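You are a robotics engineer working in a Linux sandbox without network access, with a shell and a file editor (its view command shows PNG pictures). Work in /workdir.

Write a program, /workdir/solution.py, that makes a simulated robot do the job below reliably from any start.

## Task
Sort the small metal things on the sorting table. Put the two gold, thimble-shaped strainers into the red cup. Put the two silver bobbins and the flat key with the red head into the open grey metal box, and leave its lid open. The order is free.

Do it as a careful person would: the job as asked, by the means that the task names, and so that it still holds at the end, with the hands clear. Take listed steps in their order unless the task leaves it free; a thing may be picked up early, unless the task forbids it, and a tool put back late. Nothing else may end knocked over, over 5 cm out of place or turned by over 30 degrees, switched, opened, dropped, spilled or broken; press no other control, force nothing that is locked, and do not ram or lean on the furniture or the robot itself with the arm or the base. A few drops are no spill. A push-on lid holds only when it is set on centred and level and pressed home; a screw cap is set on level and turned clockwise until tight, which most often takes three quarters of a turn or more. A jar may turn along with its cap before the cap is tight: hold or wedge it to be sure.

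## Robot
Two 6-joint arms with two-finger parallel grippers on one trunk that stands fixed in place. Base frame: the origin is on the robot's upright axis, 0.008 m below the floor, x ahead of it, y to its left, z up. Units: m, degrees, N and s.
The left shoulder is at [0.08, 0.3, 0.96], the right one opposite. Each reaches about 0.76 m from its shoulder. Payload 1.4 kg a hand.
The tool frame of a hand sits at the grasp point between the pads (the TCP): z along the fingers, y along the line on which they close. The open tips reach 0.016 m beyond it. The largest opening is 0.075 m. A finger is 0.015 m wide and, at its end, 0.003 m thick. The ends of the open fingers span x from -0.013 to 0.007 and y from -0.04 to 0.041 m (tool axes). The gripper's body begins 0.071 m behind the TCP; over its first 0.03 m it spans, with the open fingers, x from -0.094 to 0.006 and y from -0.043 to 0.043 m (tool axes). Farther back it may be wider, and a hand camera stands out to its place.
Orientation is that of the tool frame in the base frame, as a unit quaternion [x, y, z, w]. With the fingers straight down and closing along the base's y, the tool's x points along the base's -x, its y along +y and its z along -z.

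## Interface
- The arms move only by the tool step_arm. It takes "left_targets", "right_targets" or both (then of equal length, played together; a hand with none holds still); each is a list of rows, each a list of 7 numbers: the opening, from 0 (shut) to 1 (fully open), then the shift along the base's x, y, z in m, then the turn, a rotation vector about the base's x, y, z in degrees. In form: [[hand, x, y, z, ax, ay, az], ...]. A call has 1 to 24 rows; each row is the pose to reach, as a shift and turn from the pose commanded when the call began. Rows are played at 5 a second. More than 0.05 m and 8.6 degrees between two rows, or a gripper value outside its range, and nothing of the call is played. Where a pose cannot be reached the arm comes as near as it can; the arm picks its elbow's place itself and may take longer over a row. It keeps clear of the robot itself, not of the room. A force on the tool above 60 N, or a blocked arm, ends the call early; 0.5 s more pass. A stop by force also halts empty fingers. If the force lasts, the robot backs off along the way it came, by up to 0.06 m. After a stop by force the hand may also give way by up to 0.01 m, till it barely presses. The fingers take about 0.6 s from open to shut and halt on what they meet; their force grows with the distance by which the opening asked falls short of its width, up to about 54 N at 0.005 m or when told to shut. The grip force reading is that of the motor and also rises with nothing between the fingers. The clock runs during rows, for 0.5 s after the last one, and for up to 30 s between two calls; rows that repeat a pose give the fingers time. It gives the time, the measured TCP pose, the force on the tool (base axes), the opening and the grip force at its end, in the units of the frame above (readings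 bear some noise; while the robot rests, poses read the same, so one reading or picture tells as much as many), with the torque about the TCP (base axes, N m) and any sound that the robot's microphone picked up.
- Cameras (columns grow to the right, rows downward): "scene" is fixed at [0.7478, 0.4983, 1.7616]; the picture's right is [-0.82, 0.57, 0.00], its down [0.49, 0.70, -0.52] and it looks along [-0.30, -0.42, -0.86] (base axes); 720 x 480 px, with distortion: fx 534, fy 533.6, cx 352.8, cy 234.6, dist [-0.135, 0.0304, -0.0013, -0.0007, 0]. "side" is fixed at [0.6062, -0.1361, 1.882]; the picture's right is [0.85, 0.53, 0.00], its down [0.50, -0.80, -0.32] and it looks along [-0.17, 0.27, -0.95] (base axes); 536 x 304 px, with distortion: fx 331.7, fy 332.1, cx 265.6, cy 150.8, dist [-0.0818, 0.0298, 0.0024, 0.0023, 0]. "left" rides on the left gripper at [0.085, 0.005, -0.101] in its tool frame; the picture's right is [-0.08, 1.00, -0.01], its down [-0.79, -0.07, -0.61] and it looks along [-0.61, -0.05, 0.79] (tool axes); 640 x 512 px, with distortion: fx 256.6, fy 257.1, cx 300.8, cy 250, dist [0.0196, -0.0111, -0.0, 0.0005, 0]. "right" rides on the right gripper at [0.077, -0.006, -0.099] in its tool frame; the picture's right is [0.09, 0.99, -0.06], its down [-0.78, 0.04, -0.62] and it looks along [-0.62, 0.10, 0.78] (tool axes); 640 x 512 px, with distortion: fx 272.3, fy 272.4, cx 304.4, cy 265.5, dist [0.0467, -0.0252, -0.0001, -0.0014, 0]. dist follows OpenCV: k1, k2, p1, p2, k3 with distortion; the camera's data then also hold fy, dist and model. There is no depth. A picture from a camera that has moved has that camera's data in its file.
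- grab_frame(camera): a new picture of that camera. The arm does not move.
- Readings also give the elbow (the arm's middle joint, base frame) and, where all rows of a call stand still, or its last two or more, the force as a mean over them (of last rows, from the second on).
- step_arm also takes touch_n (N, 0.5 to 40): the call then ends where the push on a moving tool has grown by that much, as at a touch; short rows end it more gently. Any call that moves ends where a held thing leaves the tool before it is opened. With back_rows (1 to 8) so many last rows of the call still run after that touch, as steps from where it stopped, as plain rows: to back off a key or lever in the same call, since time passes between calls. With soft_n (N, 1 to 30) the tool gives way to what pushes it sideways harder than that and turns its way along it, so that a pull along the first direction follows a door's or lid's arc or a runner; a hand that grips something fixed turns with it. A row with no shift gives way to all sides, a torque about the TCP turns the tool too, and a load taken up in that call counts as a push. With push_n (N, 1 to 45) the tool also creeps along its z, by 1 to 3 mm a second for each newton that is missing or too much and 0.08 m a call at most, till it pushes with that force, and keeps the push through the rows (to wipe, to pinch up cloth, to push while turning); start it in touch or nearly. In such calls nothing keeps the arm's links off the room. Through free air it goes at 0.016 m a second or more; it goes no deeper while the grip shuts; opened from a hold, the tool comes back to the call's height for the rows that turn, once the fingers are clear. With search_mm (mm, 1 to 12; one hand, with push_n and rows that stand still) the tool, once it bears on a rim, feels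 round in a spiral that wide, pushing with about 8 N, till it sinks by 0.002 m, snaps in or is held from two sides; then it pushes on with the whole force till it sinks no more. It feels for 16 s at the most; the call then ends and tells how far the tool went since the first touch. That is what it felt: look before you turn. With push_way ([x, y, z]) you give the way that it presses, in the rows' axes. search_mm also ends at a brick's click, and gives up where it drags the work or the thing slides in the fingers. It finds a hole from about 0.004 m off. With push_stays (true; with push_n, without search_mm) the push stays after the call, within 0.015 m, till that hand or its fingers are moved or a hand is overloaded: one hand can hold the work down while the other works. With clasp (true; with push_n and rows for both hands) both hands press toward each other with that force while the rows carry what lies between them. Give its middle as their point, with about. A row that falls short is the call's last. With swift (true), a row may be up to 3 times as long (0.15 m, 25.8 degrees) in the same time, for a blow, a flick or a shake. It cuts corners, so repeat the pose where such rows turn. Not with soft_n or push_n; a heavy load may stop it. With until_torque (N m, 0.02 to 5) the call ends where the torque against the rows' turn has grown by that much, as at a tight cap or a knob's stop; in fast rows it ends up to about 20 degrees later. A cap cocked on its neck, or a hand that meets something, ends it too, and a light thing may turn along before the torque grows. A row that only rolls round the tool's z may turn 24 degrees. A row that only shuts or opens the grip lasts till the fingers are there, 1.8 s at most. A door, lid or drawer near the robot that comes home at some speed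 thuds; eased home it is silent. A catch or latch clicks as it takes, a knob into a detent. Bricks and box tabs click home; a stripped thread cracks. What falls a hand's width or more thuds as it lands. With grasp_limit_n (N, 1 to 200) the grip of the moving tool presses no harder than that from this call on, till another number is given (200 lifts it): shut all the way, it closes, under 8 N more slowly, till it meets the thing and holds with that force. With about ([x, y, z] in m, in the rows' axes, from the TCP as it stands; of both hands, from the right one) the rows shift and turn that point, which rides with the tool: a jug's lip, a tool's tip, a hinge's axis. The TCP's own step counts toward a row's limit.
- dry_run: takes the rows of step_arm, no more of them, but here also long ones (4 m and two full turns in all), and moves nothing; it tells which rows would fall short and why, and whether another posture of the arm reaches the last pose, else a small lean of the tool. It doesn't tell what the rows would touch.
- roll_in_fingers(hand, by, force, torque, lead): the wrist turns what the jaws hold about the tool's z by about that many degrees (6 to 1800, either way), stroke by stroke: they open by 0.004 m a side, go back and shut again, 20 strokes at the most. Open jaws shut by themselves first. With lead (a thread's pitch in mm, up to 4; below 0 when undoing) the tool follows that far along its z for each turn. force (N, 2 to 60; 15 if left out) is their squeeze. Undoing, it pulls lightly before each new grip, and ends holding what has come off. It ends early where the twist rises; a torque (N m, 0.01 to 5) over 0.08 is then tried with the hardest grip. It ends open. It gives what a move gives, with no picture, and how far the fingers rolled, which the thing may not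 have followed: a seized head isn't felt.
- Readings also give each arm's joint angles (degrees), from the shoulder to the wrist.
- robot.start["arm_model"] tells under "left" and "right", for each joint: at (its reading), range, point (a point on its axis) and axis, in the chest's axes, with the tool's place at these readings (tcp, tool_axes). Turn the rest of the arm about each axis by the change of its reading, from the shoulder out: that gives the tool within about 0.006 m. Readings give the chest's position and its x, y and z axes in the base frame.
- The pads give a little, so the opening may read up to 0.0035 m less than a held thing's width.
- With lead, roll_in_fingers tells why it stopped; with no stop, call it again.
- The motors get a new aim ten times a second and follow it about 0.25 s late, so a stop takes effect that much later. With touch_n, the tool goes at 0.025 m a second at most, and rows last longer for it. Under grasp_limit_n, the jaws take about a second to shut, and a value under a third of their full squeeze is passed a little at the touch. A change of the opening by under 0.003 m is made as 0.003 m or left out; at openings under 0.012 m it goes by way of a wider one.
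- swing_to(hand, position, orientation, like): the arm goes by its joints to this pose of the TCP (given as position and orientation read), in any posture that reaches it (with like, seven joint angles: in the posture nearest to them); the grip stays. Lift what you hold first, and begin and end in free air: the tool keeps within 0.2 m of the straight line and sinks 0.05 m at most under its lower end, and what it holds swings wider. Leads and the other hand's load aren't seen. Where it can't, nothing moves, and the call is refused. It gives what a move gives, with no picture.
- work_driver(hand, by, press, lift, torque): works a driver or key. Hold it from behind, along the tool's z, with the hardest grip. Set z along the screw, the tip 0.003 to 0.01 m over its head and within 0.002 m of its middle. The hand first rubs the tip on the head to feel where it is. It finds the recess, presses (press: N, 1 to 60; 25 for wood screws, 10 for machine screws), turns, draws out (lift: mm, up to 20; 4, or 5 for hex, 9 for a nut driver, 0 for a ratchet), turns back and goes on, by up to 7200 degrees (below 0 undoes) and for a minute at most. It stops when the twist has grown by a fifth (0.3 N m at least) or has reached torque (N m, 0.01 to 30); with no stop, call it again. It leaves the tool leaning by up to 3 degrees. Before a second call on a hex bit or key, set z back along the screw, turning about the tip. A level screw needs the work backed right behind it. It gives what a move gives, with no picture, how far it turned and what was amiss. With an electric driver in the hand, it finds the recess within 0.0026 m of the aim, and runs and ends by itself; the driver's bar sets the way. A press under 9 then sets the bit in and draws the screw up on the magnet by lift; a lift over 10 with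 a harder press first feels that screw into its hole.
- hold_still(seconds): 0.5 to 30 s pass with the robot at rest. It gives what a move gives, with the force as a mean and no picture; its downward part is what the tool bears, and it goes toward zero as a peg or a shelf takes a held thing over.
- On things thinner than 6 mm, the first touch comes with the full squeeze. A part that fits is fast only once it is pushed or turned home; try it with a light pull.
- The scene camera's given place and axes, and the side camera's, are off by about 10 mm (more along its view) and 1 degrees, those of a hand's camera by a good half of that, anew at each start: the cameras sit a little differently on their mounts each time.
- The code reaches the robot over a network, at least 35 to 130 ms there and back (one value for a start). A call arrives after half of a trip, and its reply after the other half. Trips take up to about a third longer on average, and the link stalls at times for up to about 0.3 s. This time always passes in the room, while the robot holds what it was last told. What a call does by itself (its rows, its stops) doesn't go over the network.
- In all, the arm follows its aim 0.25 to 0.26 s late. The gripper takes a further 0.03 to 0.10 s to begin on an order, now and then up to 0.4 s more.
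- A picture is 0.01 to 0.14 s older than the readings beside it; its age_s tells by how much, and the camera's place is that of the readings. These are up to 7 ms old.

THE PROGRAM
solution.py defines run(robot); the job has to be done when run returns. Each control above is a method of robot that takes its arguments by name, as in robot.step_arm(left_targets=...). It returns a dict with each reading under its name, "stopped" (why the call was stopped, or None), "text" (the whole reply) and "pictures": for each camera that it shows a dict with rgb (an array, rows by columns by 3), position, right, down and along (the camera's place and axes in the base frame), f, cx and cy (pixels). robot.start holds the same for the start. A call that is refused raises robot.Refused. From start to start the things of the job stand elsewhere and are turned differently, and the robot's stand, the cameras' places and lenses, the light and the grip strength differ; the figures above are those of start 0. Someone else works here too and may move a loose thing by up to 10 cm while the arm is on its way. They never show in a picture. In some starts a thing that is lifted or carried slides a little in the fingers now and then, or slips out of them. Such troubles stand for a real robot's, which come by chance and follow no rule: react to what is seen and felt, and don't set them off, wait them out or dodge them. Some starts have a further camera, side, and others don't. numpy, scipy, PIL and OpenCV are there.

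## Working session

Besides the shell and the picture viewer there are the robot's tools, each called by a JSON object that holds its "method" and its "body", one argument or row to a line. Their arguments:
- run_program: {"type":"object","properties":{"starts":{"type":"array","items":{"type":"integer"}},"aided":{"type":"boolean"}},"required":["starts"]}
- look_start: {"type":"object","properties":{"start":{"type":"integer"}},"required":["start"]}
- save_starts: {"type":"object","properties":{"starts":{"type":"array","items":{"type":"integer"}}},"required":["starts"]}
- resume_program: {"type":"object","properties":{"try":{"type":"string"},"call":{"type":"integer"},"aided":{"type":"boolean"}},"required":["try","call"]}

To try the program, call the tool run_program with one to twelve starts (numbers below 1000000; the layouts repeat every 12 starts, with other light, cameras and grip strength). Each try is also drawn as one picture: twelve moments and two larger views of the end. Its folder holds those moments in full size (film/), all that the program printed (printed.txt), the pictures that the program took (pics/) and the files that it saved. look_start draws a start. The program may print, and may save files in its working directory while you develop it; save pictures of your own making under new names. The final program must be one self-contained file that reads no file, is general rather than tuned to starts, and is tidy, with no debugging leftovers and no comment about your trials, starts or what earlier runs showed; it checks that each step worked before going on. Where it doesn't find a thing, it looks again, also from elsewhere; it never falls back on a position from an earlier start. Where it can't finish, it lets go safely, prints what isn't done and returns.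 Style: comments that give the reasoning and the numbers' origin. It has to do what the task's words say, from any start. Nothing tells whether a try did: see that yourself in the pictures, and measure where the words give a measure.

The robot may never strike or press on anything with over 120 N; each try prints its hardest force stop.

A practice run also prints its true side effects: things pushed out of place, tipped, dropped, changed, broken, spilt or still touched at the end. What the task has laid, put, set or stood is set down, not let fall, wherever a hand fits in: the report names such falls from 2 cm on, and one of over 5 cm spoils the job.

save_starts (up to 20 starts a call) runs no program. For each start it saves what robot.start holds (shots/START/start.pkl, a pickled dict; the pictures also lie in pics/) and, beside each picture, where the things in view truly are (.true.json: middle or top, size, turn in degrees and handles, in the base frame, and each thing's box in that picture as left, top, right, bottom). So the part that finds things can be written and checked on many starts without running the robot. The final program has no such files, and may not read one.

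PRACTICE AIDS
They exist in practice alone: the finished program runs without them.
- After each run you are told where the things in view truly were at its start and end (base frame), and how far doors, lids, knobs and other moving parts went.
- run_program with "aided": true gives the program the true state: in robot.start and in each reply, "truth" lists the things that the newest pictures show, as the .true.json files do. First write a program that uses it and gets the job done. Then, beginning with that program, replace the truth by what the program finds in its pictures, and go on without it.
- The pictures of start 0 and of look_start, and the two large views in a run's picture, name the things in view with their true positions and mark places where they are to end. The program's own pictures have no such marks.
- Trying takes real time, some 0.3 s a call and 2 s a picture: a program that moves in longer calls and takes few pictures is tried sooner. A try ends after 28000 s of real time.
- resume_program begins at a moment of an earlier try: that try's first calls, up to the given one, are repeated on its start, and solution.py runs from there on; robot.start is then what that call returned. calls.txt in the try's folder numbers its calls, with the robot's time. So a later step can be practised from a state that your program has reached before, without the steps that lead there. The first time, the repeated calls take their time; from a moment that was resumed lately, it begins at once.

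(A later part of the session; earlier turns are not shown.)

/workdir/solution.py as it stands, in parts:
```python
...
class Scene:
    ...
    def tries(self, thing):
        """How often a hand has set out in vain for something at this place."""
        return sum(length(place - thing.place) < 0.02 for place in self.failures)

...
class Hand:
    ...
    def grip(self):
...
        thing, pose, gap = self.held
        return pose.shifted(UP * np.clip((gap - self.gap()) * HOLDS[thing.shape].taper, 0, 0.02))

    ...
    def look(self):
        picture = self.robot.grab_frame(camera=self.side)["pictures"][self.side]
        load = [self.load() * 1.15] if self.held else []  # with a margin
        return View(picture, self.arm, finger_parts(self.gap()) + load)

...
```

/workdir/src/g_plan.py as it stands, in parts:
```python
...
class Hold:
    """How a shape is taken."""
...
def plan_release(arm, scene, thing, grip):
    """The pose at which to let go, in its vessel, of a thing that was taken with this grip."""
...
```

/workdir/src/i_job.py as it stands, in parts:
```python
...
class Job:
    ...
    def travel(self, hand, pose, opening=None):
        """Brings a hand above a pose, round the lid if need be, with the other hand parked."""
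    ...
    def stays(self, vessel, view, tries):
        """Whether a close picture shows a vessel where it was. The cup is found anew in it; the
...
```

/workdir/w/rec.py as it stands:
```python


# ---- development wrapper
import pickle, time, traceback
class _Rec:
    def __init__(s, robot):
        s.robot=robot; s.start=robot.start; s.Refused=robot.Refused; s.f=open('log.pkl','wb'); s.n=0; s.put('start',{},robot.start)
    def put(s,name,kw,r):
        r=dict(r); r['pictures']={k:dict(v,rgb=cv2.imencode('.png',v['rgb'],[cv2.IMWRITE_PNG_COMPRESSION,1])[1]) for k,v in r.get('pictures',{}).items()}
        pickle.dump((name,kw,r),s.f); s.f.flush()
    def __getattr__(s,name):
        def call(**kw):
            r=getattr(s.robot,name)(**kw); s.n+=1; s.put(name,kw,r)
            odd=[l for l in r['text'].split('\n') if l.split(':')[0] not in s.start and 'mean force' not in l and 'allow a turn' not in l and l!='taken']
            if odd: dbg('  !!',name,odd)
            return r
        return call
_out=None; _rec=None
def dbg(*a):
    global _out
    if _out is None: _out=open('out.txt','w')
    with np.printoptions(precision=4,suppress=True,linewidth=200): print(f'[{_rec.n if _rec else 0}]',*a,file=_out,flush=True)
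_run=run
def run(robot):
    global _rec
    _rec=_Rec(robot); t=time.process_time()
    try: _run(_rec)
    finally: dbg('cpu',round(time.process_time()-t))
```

```bash
cd /workdir && cat src/g_plan.py && cat src/i_job.py
```

```text
# ------------------------------------------------------------------------------------- planning


@dataclass(frozen=True)
class Hold:
    """How a shape is taken."""
    point: tuple  # comes to lie between the pads
    width: float
    tips: float  # least height of the fingertips above its foot
    most_tilt: float
    across: tuple = ()  # headings against its yaw, if it is not round
    taper: float = 0.0  # if it narrows upward: the millimetres of height for one of width


HOLDS = {
    # High on the mesh, so that the fingers need hardly enter the cup.
    "strainer": Hold((0, 0, 0.03), 0.021, 0.015, 55, taper=7),
    "fallen strainer": Hold((0.002, 0, 0.012), 0.023, 0.004, 50, (0, 180)),
    "bobbin": Hold((0, 0, 0.01), 0.025, 0.005, 30),
    "fallen bobbin": Hold((0, 0, 0.0125), 0.025, 0.004, 40, (0, 90, 180, 270)),
    # The head is 6 mm high, so the tips go down until they rest lightly beside it.
    "key": Hold((0, 0, 0.003), 0.026, -0.002, 18, (0, 180)),
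}
SPARE, LET_GO = 0.022, 0.007  # how much wider than a thing the fingers come to it and leave it


@dataclass(frozen=True, eq=False)
class Pose:
    place: np.ndarray
    axes: np.ndarray
    cost: float = 0.0

    def shifted(self, by):
        return Pose(self.place + by, self.axes)


def hand_balls(arm, gap):
    """Balls (x, y, z, radius in the tool frame) that stand for the fingers, body and camera."""
    shares = np.linspace(0, 1, 8)[:, None, None]
    edges = np.concatenate([FINGER, FINGER[:, 1:3].mean(1, keepdims=True)], 1)
    finger = np.vstack([(edges[k] * (1 - shares) + edges[k + 1] * shares).reshape(-1, 3)
                        for k in (0, 1)]) + [0, gap / 2, 0]
    fingers = np.pad(np.vstack([finger, finger * [1, -1, 1]]), ((0, 0), (0, 1)))
    body = grid([-0.085, -0.045, -0.003], [-0.036, -0.012, 0.012, 0.036], [-0.068, -0.095], [0.015])
    camera, wrist = [*arm.eye_place - [0.008, 0, 0], 0.02], [-0.11, 0, -0.16, 0.04]
    return np.vstack([fingers, body, camera, wrist])


def carried(points, place, axes):
    """Points of the tool frame in the base frame, for one pose or many."""
    return place[..., None, :] + points[:, :3] @ np.swapaxes(axes, -1, -2)


def room(scene, balls, place, axes, but=None):
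    """How far the hand stays from everything; only the fingers may come down to the floor."""
    points, radii = carried(balls, place, axes), balls[:, 3]
    above = np.where(radii > 0, points[..., 2] - scene.table - 0.004, np.inf)
    return (np.minimum(scene.distance(points, but), above) - radii).min(-1)


def cheapest(arm, places, axes, costs, room_at):
    """Of the poses within reach, the one that costs least once tight room is charged for."""
    joints, possible = arm.joints_for(places, axes)
    # The straighter the elbow, the less surely the hand stops where it is sent.
    costs = costs + (np.maximum(45 - np.degrees(joints[:, 2]), 0) / 15) ** 2
    order = np.argsort(costs)
    order = order[possible[order]]
    best = None
    for first in range(0, len(order), 200):
        batch = order[first:first + 200]
        if best and best.cost <= costs[batch[0]]:
            break
        free = room_at(places[batch], axes[batch])
        totals = costs[batch] + (np.maximum(0.01 - free, 0) / 0.004) ** 2
        totals[free < 0.0015] = np.inf
        if totals.min() < (best.cost if best else np.inf):
            best = Pose(places[batch[totals.argmin()]], axes[batch[totals.argmin()]], totals.min())
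    if not best:
        raise Setback(f"the {arm.side} hand has no room or reach for it")
    return best


def plan_grip(arm, scene, thing):
    """The pose at which to shut the fingers on a thing."""
    hold, bearing = HOLDS[thing.shape], arm.bearing(thing.place)
    # Far out the fingers cannot point down. Taken at the tilt that its vessel will call for,
    # the thing arrives there level.
    goal = scene.vessels[HOME[thing.kind]].place + [0.01, 0, 0.05]
    outward = arm.true_pose(arm.reaching(goal, tool_axes(arm.bearing(goal), 12)))[1]
    wish = min(np.degrees(np.arccos(-outward[2, 2])) + 2, hold.most_tilt)
    headings = thing.yaw + np.array(hold.across) if hold.across else bearing + steps(100, 10)
    heading, skew, tilt, lean = grid(headings, steps(24 * bool(hold.across), 8),
                                     np.arange(-24, 57, 3), steps(32, 4)).T
    axes = tool_axes(heading + skew, tilt, lean)
    places = thing.to_base(hold.point) - axes @ [-0.001, 0, 0.006]
    ends = FINGER[0] + [0, hold.width / 2, 0]
    lowest = carried(np.vstack([ends, ends * [1, -1, 1]]), places, axes)[..., 2].min(1)
    too_deep = np.maximum(thing.place[2] + hold.tips - lowest, 0)
    places += axes[..., 2] / axes[:, 2, 2:] * too_deep[:, None]
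    askew = np.abs((heading + skew - bearing + 180) % 360 - 180)
    costs = askew / 60 + np.abs(tilt - wish) / 12 + (skew / 10) ** 2 + np.abs(lean) / 3
    balls = np.vstack([hand_balls(arm, hold.width + spare) for spare in (0, SPARE)])
    return cheapest(arm, places, axes, costs, lambda *pose: room(scene, balls, *pose, thing))


def load_points(thing, grip):
    """A gripped thing's points in the tool frame; the shutting fingers centre it."""
    points = (np.vstack(thing.parts())[::2] - grip.place) @ grip.axes
    middle = (thing.to_base(HOLDS[thing.shape].point) - grip.place) @ grip.axes
    return points - [0, middle[1], 0]


def plan_release(arm, scene, thing, grip):
    """The pose at which to let go, in its vessel, of a thing that was taken with this grip."""
    vessel = scene.vessels[HOME[thing.kind]]
    bearing = arm.bearing(vessel.place)
    others = [other.place for other in scene.things
              if other is not thing and inside(vessel, other.place)]
    if vessel.kind == "cup":
        # Two collars just fit side by side. They go left and right, as the arm is surer of its
        # swing than of its reach.
        angles = np.arange(0, 360, 30)
        spots = vessel.place + 0.017 * yawed(bearing + angles)[..., 0]
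        spot_costs = 6 * np.cos(np.radians(angles)) ** 2
    else:
        spots = vessel.to_base(grid([-0.04, -0.02, 0, 0.02], steps(0.07, 0.035), [0]))
        spot_costs = length(spots - vessel.to_base([-0.01, -0.035, 0])) / 0.02
    if others:
        spot_costs = spot_costs / 10 + sum(np.maximum(0.065 - length(spots - other), 0) / 0.003
                                           for other in others)
    spot, askew, tip, fall = grid(range(len(spots)), steps(45, 15), np.arange(-30, 46, 3),
                                  np.arange(0.002, 0.043, 0.003)).T
    heading = np.degrees(np.arctan2(-grip.axes[0, 1], grip.axes[1, 1]))
    motion = yawed(bearing) @ turn(1, -np.radians(tip)) @ yawed(askew - heading)
    axes, load = motion @ grip.axes, load_points(thing, grip)
    places = spots[spot.astype(int)] + motion @ (grip.place - thing.place)
    places[:, 2] = scene.floor(vessel.place) + fall - (axes[:, 2] @ load.T).min(1)
    costs = (spot_costs[spot.astype(int)] - spot_costs.min() + np.abs(askew) / 45
             + (tip / 18) ** 2 + (fall / 0.01) ** 2)
    balls = hand_balls(arm, HOLDS[thing.shape].width + LET_GO)

    def room_at(*pose):
        beside_load = scene.distance(carried(load, *pose), thing).min(1)
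        return np.minimum(room(scene, balls, *pose, thing), 4 * (beside_load + 0.0015))

    return cheapest(arm, places, axes, costs, room_at)


# -------------------------------------------------------------------------------------- the job

# Poses of the left hand as x, y, z, heading and tilt; the right one's are their mirror images.
# They keep a hand's breadth above where the hands start, and work each joint through its range.
PARKED = (0.28, 0.4, 1.03, 20, 15)
SURVEY = [(0.36, 0.36, 1.06, 0, 25), (0.4, 0.42, 1.05, -45, 20), (0.46, 0.33, 1.08, -85, 10),
          (0.44, 0.28, 1.04, -35, 5), (0.5, 0.25, 1.14, 0, 40), (0.46, 0.3, 1.04, 55, 15),
          (0.4, 0.22, 0.99, 0, 10), (0.36, 0.12, 1.1, -15, 30), (0.48, 0.05, 1.06, -80, 20),
          (0.46, -0.06, 1.02, -45, 30), (0.53, 0.06, 1.02, -20, 45), (0.45, 0.1, 1.06, 35, 25)]
# Two shorter rounds, taken in turn, for looking over the table again.
ROUNDS = [[(0.38, 0.38, 1.05, 10, 10), (0.46, 0.3, 1.06, -50, 15), (0.4, 0.15, 1.04, -10, 10),
           (0.48, 0.02, 1.04, -30, 15)],
          [(0.44, 0.42, 1.05, -30, 10), (0.42, 0.25, 1.02, 0, 0), (0.47, 0.15, 1.06, 45, 15),
           (0.46, 0.05, 1.04, -75, 10)]]
TRAVEL_HEIGHT = 0.072  # of the hand's or its load's lowest point: 15 mm above the box's walls
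PERCH_HEIGHT = 0.022  # a fallen strainer is thicker, so a foot below this is not on top of one
ATTEMPTS, TRIES_AT_ONE_PLACE = 30, 4


def mirrored(hand, x, y, z, heading, tilt):
    side = SIDE[hand.side]
    return Pose(np.array([x, y * side, z]), tool_axes(heading * side, tilt))


def has_moved(before, after):
    """Whether a thing is so far from where it was taken to be that the plan has to be made anew."""
    turned = abs((after.yaw - before.yaw + 180) % 360 - 180) * (after.shape in YAWS)
    return length((after.place - before.place)[:2]) > 0.008 or turned > 7


class Job:
    def __init__(self, robot):
        self.hands = [Hand(robot, side) for side in SIDE]
        self.scene, self.busy, self.rounds = None, None, cycle(ROUNDS)

    def raised(self, hand, pose):
        """The same pose, at least so high that nothing on the table but the lid can be hit."""
        balls = self.balls(hand)
        for _ in range(2):  # higher up the hand has to tilt more, which lowers its camera
            place, axes = hand.arm.true_pose(hand.arm.reaching(pose.place, pose.axes))
            lowest = (carried(balls, place, axes)[:, 2] - balls[:, 3]).min()
            pose = Pose(place + UP * max(self.scene.table + TRAVEL_HEIGHT - lowest, 0), pose.axes)
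        return pose

    @staticmethod
    def balls(hand):
        balls = hand_balls(hand.arm, max(hand.gap(), hand.opening))
        return np.vstack([balls, np.pad(hand.load(), ((0, 0), (0, 1)))]) if hand.held else balls

    def room_along(self, hand, route):
        return room(self.scene, self.balls(hand), *hand.arm.true_pose(hand.lines(route)))

    def rise(self, hand):
        """Goes straight up to travel height; a hand that has pressed on something falls short."""
        for slack in (0.005, 0.008, 0.008):
            goal = self.raised(hand, hand.pose())
            if goal.place[2] - hand.pose().place[2] > slack:
                hand.move(goal, LADEN)

    def clear_cup(self, hand, goal):
        """Far out the arm may dip by 2 cm as it turns back, enough to drag the cup by its rim.
        So a hand that leaves the cup draws back on a rising line."""
        pose, cup = hand.pose(), self.scene.vessels["cup"]
        if length((pose.place - cup.place)[:2]) < 0.06 < length((goal.place - cup.place)[:2]):
            hand.move(pose.shifted(yawed(hand.arm.bearing(pose.place)) @ [-0.05, 0, 0.025]))

    def travel(self, hand, pose, opening=None):
        """Brings a hand above a pose, round the lid if need be, with the other hand parked."""
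        if self.busy not in (hand, None):
            self.park(self.busy)
        self.busy = hand
        if not self.scene:
            hand.move(pose)
            return
        self.rise(hand)
        self.clear_cup(hand, pose)
        if opening:
            hand.opening = opening
        start, goal = hand.pose(), self.raised(hand, pose)
        drawn_in = [Pose(np.minimum(end.place, [0.42, 1, 2]), end.axes) for end in (start, goal)]
        for route in ([start, goal], [start, *drawn_in, goal]):
            free = self.room_along(hand, route)
            if free.min() >= min(0.01, free[0] - 0.002):
                for stop in route[1:]:
                    hand.move(stop)
                return
        raise Setback("the lid is in the way")

    def park(self, hand):
        self.travel(hand, mirrored(hand, *PARKED))
        self.busy = None

    def pictures_from(self, poses):
        views = []
        for hand in sorted(self.hands, key=lambda hand: hand is not self.busy):
            for pose in poses[::-1] if hand is self.busy else poses:
                self.travel(hand, mirrored(hand, *pose), WIDEST)
                views.append(hand.look())
        return views

    def survey(self):
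        """Calibrates the arms and finds the table with all that is on it."""
        for hand in self.hands:
            pose = hand.pose()
            hand.move(Pose(np.maximum(pose.place, [0, -1, 0.98]), pose.axes))
            self.park(hand)
        views = self.pictures_from(SURVEY)
        agreeing = calibrate([hand.arm for hand in self.hands], views)
        dbg('calibrated', agreeing, *[(np.degrees(h.arm.offsets).round(1), h.arm.fingers_seen) for h in self.hands]) #DEV
        if agreeing < 400:
            raise Setback("the pictures do not agree with each other")
        scene = Scene(views)
        scene.find_all(views)
        self.scene = scene

    def look_round(self):
        """Looks over the table, and from more places for as long as something is in doubt."""
        views = []
        for _ in ROUNDS:
            views = views[-8:] + self.pictures_from(next(self.rounds))
            self.scene.find_all(views)
            if not self.in_doubt():
                return

    def in_doubt(self):
        known = [*self.scene.vessels.values(), *self.scene.things]
        return sum(certainty(thing) > SURE for thing in known) < len(WALLS) + sum(WANTED.values())

    def choose_hand(self, thing):
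        offers = []
        for hand in self.hands:
            with suppress(Setback):
                grip = plan_grip(hand.arm, self.scene, thing)
                release = plan_release(hand.arm, self.scene, thing, grip)
                stretch = length(np.array([grip.place, release.place]) - arm_root(hand.side)).sum()
                offers.append((grip.cost + release.cost + stretch / 0.1, hand))
                dbg('offer', hand.side, grip.cost, release.cost, stretch) #DEV
        if not offers:
            raise Setback("neither hand can bring it to its vessel")
        return min(offers, key=lambda offer: offer[0])[1]

    def seen_again(self, thing, view):
        """A thing as a close picture shows it. One that has been found at the same place again
        after a setback is there, even if the light makes it faint from this side."""
        found = self.scene.remeasured(thing, [view])
        if certainty(found) < (0.7 if self.scene.tries(thing) else 1):
            raise Setback(f"the {thing.kind} is no longer where it was")
        self.scene.update(thing, found)
        return found

    def pick(self, hand, thing):
        """Grips a thing. Returns it as last seen, and the pose of the grip."""
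        hold = HOLDS[thing.shape]
        self.travel(hand, plan_grip(hand.arm, self.scene, thing), hold.width + SPARE)
        view = hand.look()
        thing = self.seen_again(thing, view)
        if not self.scene.tries(thing) and self.scene.is_changed(view):
            raise Setback("something near it has been moved")
        # A last look from just above it, where the arm's errors are the same as in the grip.
        grip, planned_for = plan_grip(hand.arm, self.scene, thing), thing
        self.travel(hand, grip)
        hand.move(grip.shifted(0.03 * UP), LADEN)
        thing = self.seen_again(thing, hand.look())
        if has_moved(planned_for, thing):
            raise Setback(f"the {thing.kind} has been moved")
        grip = grip.shifted(thing.place - planned_for.place)
        if hand.lower(grip) > 0.011:
            raise Setback("something is in the hand's way")
        hand.set_fingers(0)
        dbg('gripped', thing.shape, thing.place, hand.gap(), hand.pose().place - grip.place) #DEV
        if not 0.4 * hold.width < hand.gap() < hold.width + 0.013:
            hand.set_fingers(hold.width + SPARE)
            raise Setback(f"the fingers missed the {thing.kind}")
        self.scene.things.remove(thing)
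        hand.held = thing, hand.pose(), hand.gap()
        return thing, hand.pose()

    def lift_off(self, hand, vessel):
        """Lifts a load on a slant toward its vessel, where there is room for that. What stands
        outside the tray may be close to the table's edge, which is no place to hold it high."""
        start = hand.pose().shifted(0.025 * UP)
        if inside(self.scene.vessels["tray"], start.place):
            return
        way = (vessel.place - start.place) * [1, 1, 0]
        for share in (0.5, 0.3):
            goal = self.raised(hand, start.shifted(share * way))
            if self.room_along(hand, [start, goal]).min() > 0.015:
                hand.move(goal, via=[start])
                return

    def stop_short(self, hand, thing):
        """Halts a cup's width before the goal, so that a load that has slid down on the way is
        raised again before it passes over the rim."""
        release = plan_release(hand.arm, self.scene, thing, hand.grip())
        back = (hand.pose().place - release.place) * [1, 1, 0]
        if length(back) > 0.11:
            self.travel(hand, release.shifted(0.09 * back / length(back)))

    def stays(self, vessel, view, tries):
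        """Whether a close picture shows a vessel where it was. The cup is found anew in it; the
        box is grey like much else, so that one picture can do no more than confirm it. Less is
        asked of that picture with each try, as a look round has then found the box again."""
        if vessel.kind == "cup":
            return not has_moved(vessel, self.scene.find_vessel("cup", [view]))
        if certainty(self.scene.remeasured(vessel, [view])) < 1.15 - 0.3 * tries:
            raise Setback("the box is no longer where it was")
        return True

    def bring_over(self, hand, thing):
        """Carries a gripped thing to above its vessel. Returns the pose at which to let go."""
        scene = self.scene
        for _ in range(4):
            vessel = scene.vessels[HOME[thing.kind]]
            self.travel(hand, plan_release(hand.arm, scene, thing, hand.grip()))
            if self.stays(vessel, hand.look(), scene.tries(thing)):
                release = plan_release(hand.arm, scene, thing, hand.grip())
                self.travel(hand, release)
                return release
        raise Setback(f"the {vessel.kind} does not stay in one place")

    def as_left(self, hand, thing, grip, trust=1.3):
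        """Where a gripped thing comes to lie if it leaves the hand now; trust is its certainty."""
        pose = hand.pose()
        motion = pose.axes @ grip.axes.T
        return self.scene.grounded(replace(
            thing, place=pose.place + motion @ (thing.place - grip.place),
            yaw=thing.yaw + np.degrees(np.arctan2(motion[1, 0], motion[0, 0])),
            match=trust * LEAST_MATCH[thing.kind]))

    def lower_into(self, hand, thing, grip):
        """Brings a gripped thing down into its vessel, to well below the rim. The cup's wall hides
        where the first strainer has come to lie, so the second one has to feel for room."""
        scene, kind = self.scene, HOME[thing.kind]
        for attempt in range(3):
            rests = hand.lower(self.bring_over(hand, thing)) > 0.005
            pose, vessel = hand.pose(), scene.vessels[kind]
            foot = carried(hand.load(), pose.place, pose.axes)[:, 2].min() - vessel.place[2]
            dbg('release', self.as_left(hand, thing, grip).place, 'fall', round(foot - WALLS[kind][5], 4), 'tip', np.degrees(np.arccos(min(1, (pose.axes @ grip.axes.T)[2, 2]))).round(), rests) #DEV
            hidden = [each for each in scene.things if kind == "cup" and inside(vessel, each.place)]
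            if rests and foot > WALLS[kind][4] - 0.01:
                if not attempt:
                    continue  # once, that may be the joints' friction
            elif not (hidden and foot > PERCH_HEIGHT and attempt < 2 and hand.load_is_propped()):
                return
            dbg('  !! other side') #DEV
            for other in hidden:
                scene.update(other, replace(other, place=self.as_left(hand, thing, grip).place))
        raise Setback(f"the {thing.kind} does not go down into the {kind}")

    def put(self, hand, thing, grip):
        """Sets a gripped thing down in its vessel, and looks whether it is there."""
        scene, kind = self.scene, HOME[thing.kind]
        self.lift_off(hand, scene.vessels[kind])
        if kind == "cup":
            self.stop_short(hand, thing)
        self.lower_into(hand, thing, grip)
        thing = self.as_left(hand, thing, grip)
        hand.set_fingers(hand.gap() + LET_GO)
        scene.things.append(thing)
        self.rise(hand)
        view, vessel = hand.look(), scene.vessels[kind]
        found = scene.remeasured(thing, [view])
        if certainty(found) > 1:
            scene.update(thing, replace(found, match=1.5 * LEAST_MATCH[thing.kind]))
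        if not self.stays(vessel, view, 0):
            raise Setback(f"the {kind} has been moved")

    def put_back(self, hand):
        grip = hand.grip()
        with suppress(Setback):
            self.travel(hand, grip)
        with suppress(Setback):
            pose = hand.pose()
            hand.lower(pose.shifted((grip.place - pose.place) * UP))
        hand.set_fingers(hand.gap() + LET_GO)

    def sort(self, thing):
        dbg('== sort', thing.shape, thing.place) #DEV
        hand = self.choose_hand(thing)
        thing, grip = self.pick(hand, thing)
        try:
            self.put(hand, thing, grip)
        except Slip:  # it may bounce anywhere, so any sighting of it is to count for more
            self.scene.things.append(self.as_left(hand, thing, grip, trust=0.7))
            raise
        finally:
            if hand.holds():
                self.put_back(hand)

    def waiting(self):
        """What is still to be sorted: what is sure and untried first, and of that the tall
        strainers, as they stand in the hands' way."""
        scene = self.scene
        things = [thing for thing in scene.things
                  if not scene.is_home(thing) and scene.tries(thing) < TRIES_AT_ONE_PLACE]
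        return sorted(things, key=lambda thing: (
            certainty(thing) < SURE, scene.tries(thing) // 2, thing.kind != "strainer",
            length(thing.place - scene.vessels[HOME[thing.kind]].place)))

    def missing(self):
        return Counter(WANTED) - Counter(thing.kind for thing in self.scene.things
                                         if self.scene.is_home(thing) and certainty(thing) > 1)

    def work(self):
        """Looks and sorts in turn, until a look shows nothing more to be done."""
        for _ in range(ATTEMPTS):
            thing = None
            try:
                first_look = not self.scene
                if first_look:
                    self.survey()
                if not first_look or self.in_doubt():
                    self.look_round()
                if not self.waiting():
                    return
                while self.waiting():
                    thing = self.waiting()[0]
                    self.sort(thing)
            except Setback as setback:
                print(f"Looking again, as {setback}.")
                dbg('SETBACK', setback) #DEV
                if thing:
                    self.scene.failures.append(thing.place)


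def run(robot):
    job = Job(robot)
    job.work()
    with suppress(Setback):
        if job.busy:
            job.park(job.busy)
    for kind, count in (job.missing() if job.scene else WANTED).items():
        print(f"Not done: {count} x {kind} not known to be in the {HOME[kind]}.")
```

```bash
cd /workdir && ls src w && cat src/h_*.py && cat w/final.sh w/mk.sh && grep -n "bobbin" src/*.py | head -40
```

```text
src:
a_base.py
b_arm.py
c_shapes.py
d_views.py
e_calib.py
f_scene.py
g_plan.py
h_hand.py
i_job.py

w:
C_005_start24.pkl
C_005_start25.pkl
C_005_start26.pkl
C_005_start27.pkl
C_005_start28.pkl
C_005_start29.pkl
C_005_start30.pkl
C_005_start31.pkl
C_005_start32.pkl
C_005_start33.pkl
C_005_start34.pkl
C_005_start35.pkl
C_006_start25.pkl
C_008_start24.pkl
C_008_start26.pkl
C_008_start30.pkl
C_008_start32.pkl
C_008_start35.pkl
C_009_start36.pkl
C_009_start37.pkl
C_009_start38.pkl
C_009_start39.pkl
C_009_start40.pkl
C_009_start41.pkl
C_009_start42.pkl
C_009_start43.pkl
C_009_start44.pkl
C_009_start45.pkl
C_009_start46.pkl
C_009_start47.pkl
C_010_start48.pkl
C_010_start49.pkl
C_010_start51.pkl
C_010_start52.pkl
C_010_start55.pkl
C_010_start58.pkl
H_013_start60.pkl
H_013_start62.pkl
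H_013_start65.pkl
H_013_start66.pkl
H_013_start69.pkl
H_013_start71.pkl
H_015_start120.pkl
H_015_start121.pkl
H_015_start122.pkl
H_015_start123.pkl
H_015_start124.pkl
H_015_start125.pkl
H_015_start126.pkl
H_015_start127.pkl
H_015_start128.pkl
H_015_start129.pkl
H_015_start130.pkl
H_015_start131.pkl
H_016_start204.pkl
H_016_start205.pkl
H_016_start206.pkl
H_016_start207.pkl
H_016_start208.pkl
H_016_start209.pkl
H_016_start210.pkl
H_016_start211.pkl
H_016_start212.pkl
H_016_start213.pkl
H_016_start214.pkl
H_016_start215.pkl
H_018_start306.pkl
H_018_start307.pkl
LG.pkl
M_009_start36.pkl
M_009_start37.pkl
M_009_start38.pkl
M_009_start39.pkl
M_009_start40.pkl
M_009_start41.pkl
M_009_start42.pkl
M_009_start43.pkl
M_009_start44.pkl
M_009_start45.pkl
M_009_start46.pkl
M_009_start47.pkl
P_009_start36.pkl
P_009_start37.pkl
P_009_start38.pkl
P_009_start39.pkl
P_009_start40.pkl
P_009_start41.pkl
P_009_start42.pkl
P_009_start43.pkl
P_009_start44.pkl
P_009_start45.pkl
P_009_start46.pkl
P_009_start47.pkl
R_24.pkl
R_30.pkl
S_005_start24.pkl
S_005_start25.pkl
S_005_start26.pkl
S_005_start27.pkl
S_005_start28.pkl
S_005_start29.pkl
S_005_start30.pkl
S_005_start31.pkl
S_005_start32.pkl
S_005_start33.pkl
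S_005_start34.pkl
S_005_start35.pkl
S_009_start36.pkl
S_009_start37.pkl
S_009_start38.pkl
S_009_start39.pkl
S_009_start40.pkl
S_009_start41.pkl
S_009_start42.pkl
S_009_start43.pkl
S_009_start44.pkl
S_009_start45.pkl
S_009_start46.pkl
S_009_start47.pkl
S_010_start48.pkl
S_010_start49.pkl
S_010_start51.pkl
S_010_start52.pkl
S_010_start55.pkl
S_010_start58.pkl
a.txt
b.txt
ba0.py
ba1.py
ba2.py
ba3.py
block.py
cal.py
cal2.py
ce.py
ce2.py
ce3.py
ce4.py
creep.py
crop.py
crops.py
cupt.py
det.py
det2.py
dq.pkl
drop.py
end.png
endpics.py
ev.py
f
final.sh
final_v1.py
fing.py
fing2.py
fing3.py
fit0.py
fs.py
geo.py
held.py
held2.py
hl.py
hl2.py
jl.py
jl2.py
kin.py
lag.py
lg.py
lg2.py
log.py
m.png
m306.png
m307.png
mem.py
mk.sh
mkrep.py
mont.py
mv.py
o1
o2
pe.py
pe2.py
pl.py
plot.py
rec.py
rep.py
sc0.png
sc1.png
sc2.png
shp.py
shp2.py
shp3.py
shp4.py
sol.py
st.py
st2.py
sub.py
t1.py
t10.py
t2.py
t3.py
t4.py
t5.py
t6.py
t7.py
t8.py
t9.py
t9b.py
tr.py
why.py
zb.py
# ----------------------------------------------------------------------------------------- moving

# By how much friction keeps each joint behind its command, whichever way it last went.
FRICTION_LAG = np.radians([0.17, 0.48, 0.43, 0.3, 0.26, 0.24])
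BRISK, LADEN, GENTLE = 0.04, 0.025, 0.008  # metres a row
GRIP_FORCE = 20  # ample for a few grams, and kind to the mesh


class Hand:
    """Drives one arm to true poses."""

    def __init__(self, robot, side):
        self.robot, self.side, self.arm = robot, side, Arm(side, robot.start)
        self.reply, self.lag = robot.start, np.zeros(6)
        self.opening = WIDEST
        self.held = None  # or a thing, with the hand's pose and the fingers' gap as it was gripped

    def joints(self):
        return inverse(self.side, *read_pose(self.reply, self.side))

    def pose(self):
        return Pose(*self.arm.true_pose(self.joints()))

    def gap(self):
        return self.reply[f"{self.side}_finger_gap"]

    def holds(self):
        return self.opening == 0 and self.gap() > 0.004

    def grip(self):
        """The pose of the grip, higher up the load by as much as that has slid down since, which
        the fingers feel on a taper. After 20 mm they would have lost it."""
        thing, pose, gap = self.held
        return pose.shifted(UP * np.clip((gap - self.gap()) * HOLDS[thing.shape].taper, 0, 0.02))

    def load(self):
        return load_points(self.held[0], self.grip())

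    def look(self):
        picture = self.robot.grab_frame(camera=self.side)["pictures"][self.side]
        load = [self.load() * 1.15] if self.held else []  # with a margin
        return View(picture, self.arm, finger_parts(self.gap()) + load)

    def play(self, path, **options):
        """Plays joint vectors as rows, each ahead by the friction's lag. Rows count from the
        last command, which is taken to be that far ahead of the reading."""
        # On a short way it is unsure which joints turn back, and a wrong guess would overshoot.
        far = length(self.arm.true_pose(path[-1])[0] - self.pose().place) > 0.022
        for first in range(0, len(path), 24):
            last = self.joints()
            commands = [last + self.lag]
            for joints in path[first:first + 24]:
                if far:
                    self.lag = np.clip(self.lag + 2 * (joints - last), -FRICTION_LAG, FRICTION_LAG)
                commands.append(joints + self.lag)
                last = joints
            places, axes = forward(self.side, np.array(commands))
            turns = Rotation.from_matrix(axes[1:] @ axes[0].T).as_rotvec(degrees=True)
            rows = np.column_stack([np.full(len(turns), self.opening / WIDEST),
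                                    places[1:] - places[0], turns]).tolist()
            try:
                self.reply = self.robot.step_arm(**{f"{self.side}_targets": rows}, **options)
            except self.robot.Refused as refusal:
                raise Setback(str(refusal)) from refusal
            stopped = self.reply["stopped"]
            if stopped:
                self.lag = np.zeros(6)
            if self.held and not self.holds():
                self.held = None
                raise Slip("the load slipped out of the fingers")
            if stopped:
                raise Setback(f"the arm was stopped: {stopped}")

    def line(self, start, goal):
        """Joints along a straight line of the TCP, the tool turning as the joints would have it."""
        ends = [self.arm.reaching(pose.place, pose.axes) for pose in (start, goal)]
        axes = self.arm.true_pose(np.linspace(*ends, 20))[1]
        return np.array([self.arm.reaching(*pose)
                         for pose in zip(np.linspace(start.place, goal.place, 20), axes)])

    def lines(self, route):
        return np.vstack([self.line(*leg) for leg in pairwise(route)])

    def move(self, goal, pace=None, via=()):
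        """Goes to a pose in straight lines, easing in and out."""
        pace = pace or (LADEN if self.held else BRISK)
        path = np.vstack([self.joints(), self.lines([self.pose(), *via, goal])[1:]])
        places, axes = forward(self.side, path)
        turns = Rotation.from_matrix(axes[1:] @ np.swapaxes(axes[:-1], 1, 2)).magnitude()
        effort = np.maximum(length(np.diff(places, axis=0)) / pace, np.degrees(turns) / 6.5)
        reached = np.append(0, np.cumsum(effort))
        count = int(np.ceil(reached[-1])) + 2
        speeds = np.minimum(3, np.minimum(np.arange(count) + 1, count - np.arange(count)))
        marks = np.append(np.cumsum(speeds) / speeds.sum(), 1) * reached[-1]
        self.play(np.column_stack([np.interp(marks, reached, angles) for angles in path.T]))
        dbg('  move', self.side[0], goal.place, 'err', np.round((self.pose().place - goal.place) * 1000, 1), 'tilt', round(np.degrees(np.arccos(-self.pose().axes[2, 2]))), self.reply[self.side + '_ft_force'], self.gap()) #DEV

    def lower(self, goal):
        """Comes down to a pose in short steps, as only those end where they are aimed.
        Returns how far above it the hand stays, which is much if it rests on something."""
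        self.move(goal.shifted(0.018 * UP), GENTLE)
        above, lost = self.pose().place[2] - goal.place[2], 0.0
        for _ in range(4):
            # Friction swallows up to a centimetre of the way; if more is lost, the hand presses.
            if above < 0.0025 or lost > 0.012:
                break
            aim = max(above - 0.015, 0)
            self.move(goal.shifted(aim * UP), GENTLE)
            above = self.pose().place[2] - goal.place[2]
            lost += above - aim
        return above

    def set_fingers(self, opening):
        self.opening, self.held = opening, None
        self.play([self.joints()] * 3, grasp_limit_n=GRIP_FORCE)

    def load_is_propped(self):
        """Lets go and shuts the fingers again. A load that has not sunk away is held once more."""
        held, gap = self.held, self.gap()
        self.set_fingers(gap + LET_GO)
        self.set_fingers(0)
        dbg('  !! felt', gap, self.gap()) #DEV
        if self.gap() > gap - 0.0012:
            self.held = held
        return bool(self.held)


#!/bin/sh
cd /workdir; cat src/*.py | grep -v '#DEV' > solution.py
#!/bin/sh
cd /workdir; cat src/*.py w/rec.py > solution.py; (cat src/*.py; echo; echo 'def dbg(*a):'; echo '    if VERB: print(*a)'; echo 'VERB=[]') > w/sol.py
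src/a_base.py:1:"""Sorts two strainers into the red cup, and two bobbins and a key into the open box.
src/c_shapes.py:49:    "bobbin": BOBBIN,
src/c_shapes.py:50:    "fallen bobbin": tipped(BOBBIN, 90),
src/d_views.py:6:           "key": (-25, 11, 0.2, 1), "strainer": (35, 65, 0.35, 1), "bobbin": (0, 360, 0, 0.22)}
src/f_scene.py:5:HOME = {"strainer": "cup", "key": "box", "bobbin": "box"}
src/f_scene.py:6:WANTED = {"key": 1, "strainer": 2, "bobbin": 2}  # the easiest to tell first
src/f_scene.py:9:        "fallen bobbin": range(0, 180, 45), "tray": range(0, 180, 10), "box": range(-45, 46, 5)}
src/f_scene.py:16:LEAST_MATCH = {"bobbin": 0.2, "strainer": 0.24, "key": 0.29, "cup": 0.3, "tray": 0.33, "box": 0.21}
src/f_scene.py:151:            if kind == "bobbin":  # it has no colour of its own, but stands out from its ground
src/f_scene.py:179:        # Chance matches come easier to what only a picture or two show. Those of a bobbin are
src/f_scene.py:182:        if guess.kind == "bobbin":
src/f_scene.py:204:        for guess in best_first(guesses)[:{"bobbin": 24, "strainer": 8, "key": 6}.get(kind, 3)]:
src/g_plan.py:19:    "bobbin": Hold((0, 0, 0.01), 0.025, 0.005, 30),
src/g_plan.py:20:    "fallen bobbin": Hold((0, 0, 0.0125), 0.025, 0.004, 40, (0, 90, 180, 270)),
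```

```bash
cd /workdir && sed -n 1,75p src/c_shapes.py && grep -h "gripped" runs/*016*/*/printed.txt runs/*022*/*/printed.txt 2>/dev/null | grep bobbin | head -40; ls runs | tail -5
```

```text
# ----------------------------------------------------------------------------------- the things


def lathed(*profile):
    """Points of a round convex part, from pairs of radius and height in millimetres."""
    angles = np.arange(32) * np.pi / 16 + 0.01
    return np.concatenate([np.column_stack([r * np.cos(angles), r * np.sin(angles), np.full(32, z)])
                           for r, z in profile]) / 1000


def block(x0, x1, half_width, z0, z1, rounding=1):
    """Points of a block with rounded upright edges, from millimetres."""
    points = lathed((rounding, z0), (rounding, z1))
    points[:, 0] += np.where(points[:, 0] > 0, x1 - rounding, x0 + rounding) / 1000
    points[:, 1] += np.sign(points[:, 1]) * (half_width - rounding) / 1000
    return points


def tipped(parts, degrees):
    """The same thing fallen over toward x, with its middle above the origin."""
    parts = [part @ turn(1, np.radians(degrees)).T for part in parts]
    low, high = np.vstack(parts).min(0), np.vstack(parts).max(0)
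    return [part - [(low[0] + high[0]) / 2, 0, low[2]] for part in parts]


# Sections through a finger in the tool frame at its tip, its knee and its root, measured in the
# hand cameras' pictures; y counts from the pad.
FINGER = np.array([[[6, 0.3, 16], [6, 2.8, 16], [-6.1, 2.8, 16], [-6.1, 0.3, 16]],
                   [[6.4, 0.3, -11.5], [6.4, 7.5, -11.5], [-27.4, 7.5, -11.5], [-27.4, 0.3, -11.5]],
                   [[6, 3, -58], [6, 27.2, -58], [-83, 14, -58], [-83, 8, -58]]]) / 1000
WIDEST = 0.075


def finger_parts(gap):
    return [(FINGER[k:k + 2].reshape(-1, 3) + [0, gap / 2, 0]) * [1, side, 1]
            for side in (1, -1) for k in (0, 1)]


# Things as convex parts about the middle of their foot, at their usual size. The key's blade
# points along x, and so does the box from its lock to its hinge.
STRAINER = [lathed((16, 0), (16, 7.5)), lathed((12.5, 7.5), (10.5, 35.5), (1, 40))]
BOBBIN = [lathed((12.3, 0), (12.3, 1.5)), lathed((5, 0), (5, 14)), lathed((12.3, 12.5), (12.3, 14))]
RIM = block(-82.5, 82.5, 125, 51, 52, 7)
LID = np.vstack([block(-165, 0, 125, 2, 3, 7), block(-162, -3, 122, 23, 24, 7)])
LID_AXES, HINGE = turn(1, np.radians(105)), np.array([0.0855, 0, 0.056])
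SHAPES = {
    "strainer": STRAINER,
    "fallen strainer": tipped(STRAINER, 101),
    "bobbin": BOBBIN,
    "fallen bobbin": tipped(BOBBIN, 90),
    "key": [block(-13, 13, 13, 0, 6, 2), block(12, 43, 4.5, 2, 4)],
    "cup": [lathed((38.5, 0), (44.5, 50))],
    "tray": [np.vstack([block(-63, 63, 98, 0, 1, 12), block(-65, 65, 100, 11, 12.5, 12)])],
    "box": [np.vstack([block(-78.5, 78.5, 121, 1, 2, 7), RIM]), RIM, LID @ LID_AXES.T + HINGE],
    "open fingers": finger_parts(WIDEST),
}


@cache
def hulls(shape):
    return [ConvexHull(part) for part in SHAPES[shape]]


def silhouette(hull, eye):
    """The edges between the faces of a hull that an eye sees and those that it does not: their
    ends, from the eye, and the outward normals of the planes through them and the eye."""
    facing = hull.equations[:, :3] @ eye + hull.equations[:, 3] > 0
    face, corner = np.nonzero(facing[:, None] & ~facing[hull.neighbors])
    ends = hull.points[hull.simplices[face[:, None], (corner[:, None] + [1, 2]) % 3]] - eye
    normals = np.cross(ends[:, 0], ends[:, 1])
    normals *= np.sign(normals @ (eye - hull.points.mean(0)))[:, None]
    return ends, normals / length(normals)[:, None]


@dataclass(frozen=True, eq=False)
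022_start311
022_start318
022_start323
022_start335
022_start347
```

```bash
cd /workdir && python - <<'E'
import re
p='src/g_plan.py'; s=open(p).read()
old='''    "bobbin": Hold((0, 0, 0.01), 0.025, 0.005, 30),
'''
new='''    # Only its thin upper flange meets the pads, so they reach well past that.
    "bobbin": Hold((0, 0, 0.009), 0.025, 0.002, 30),
'''
assert old in s; open(p,'w').write(s.replace(old,new))
p='src/i_job.py'; s=open(p).read()
old='''            self.travel(hand, plan_release(hand.arm, scene, thing, hand.grip()))
            if self.stays(vessel, hand.look(), scene.tries(thing)):
                release = plan_release(hand.arm, scene, thing, hand.grip())
                self.travel(hand, release)
                return release
'''
new='''            release = plan_release(hand.arm, scene, thing, hand.grip())
            self.travel(hand, release)
            if self.stays(vessel, hand.look(), scene.tries(thing)):
                if vessel.kind == "cup":  # in it, every millimetre of the new measurement counts
                    release = plan_release(hand.arm, scene, thing, hand.grip())
                    self.travel(hand, release)
                return release
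'''
assert old in s; open(p,'w').write(s.replace(old,new))
E
sh w/final.sh && python -c "import solution" && grep -n "dbg\|DEV\|truth\|open(" solution.py; awk 'length>100' solution.py; wc -l solution.py; cp solution.py w/final_v2.py; python -m pyflakes solution.py 2>&1 | head
```

```text
1398 solution.py
python3.13: No module named pyflakes
```

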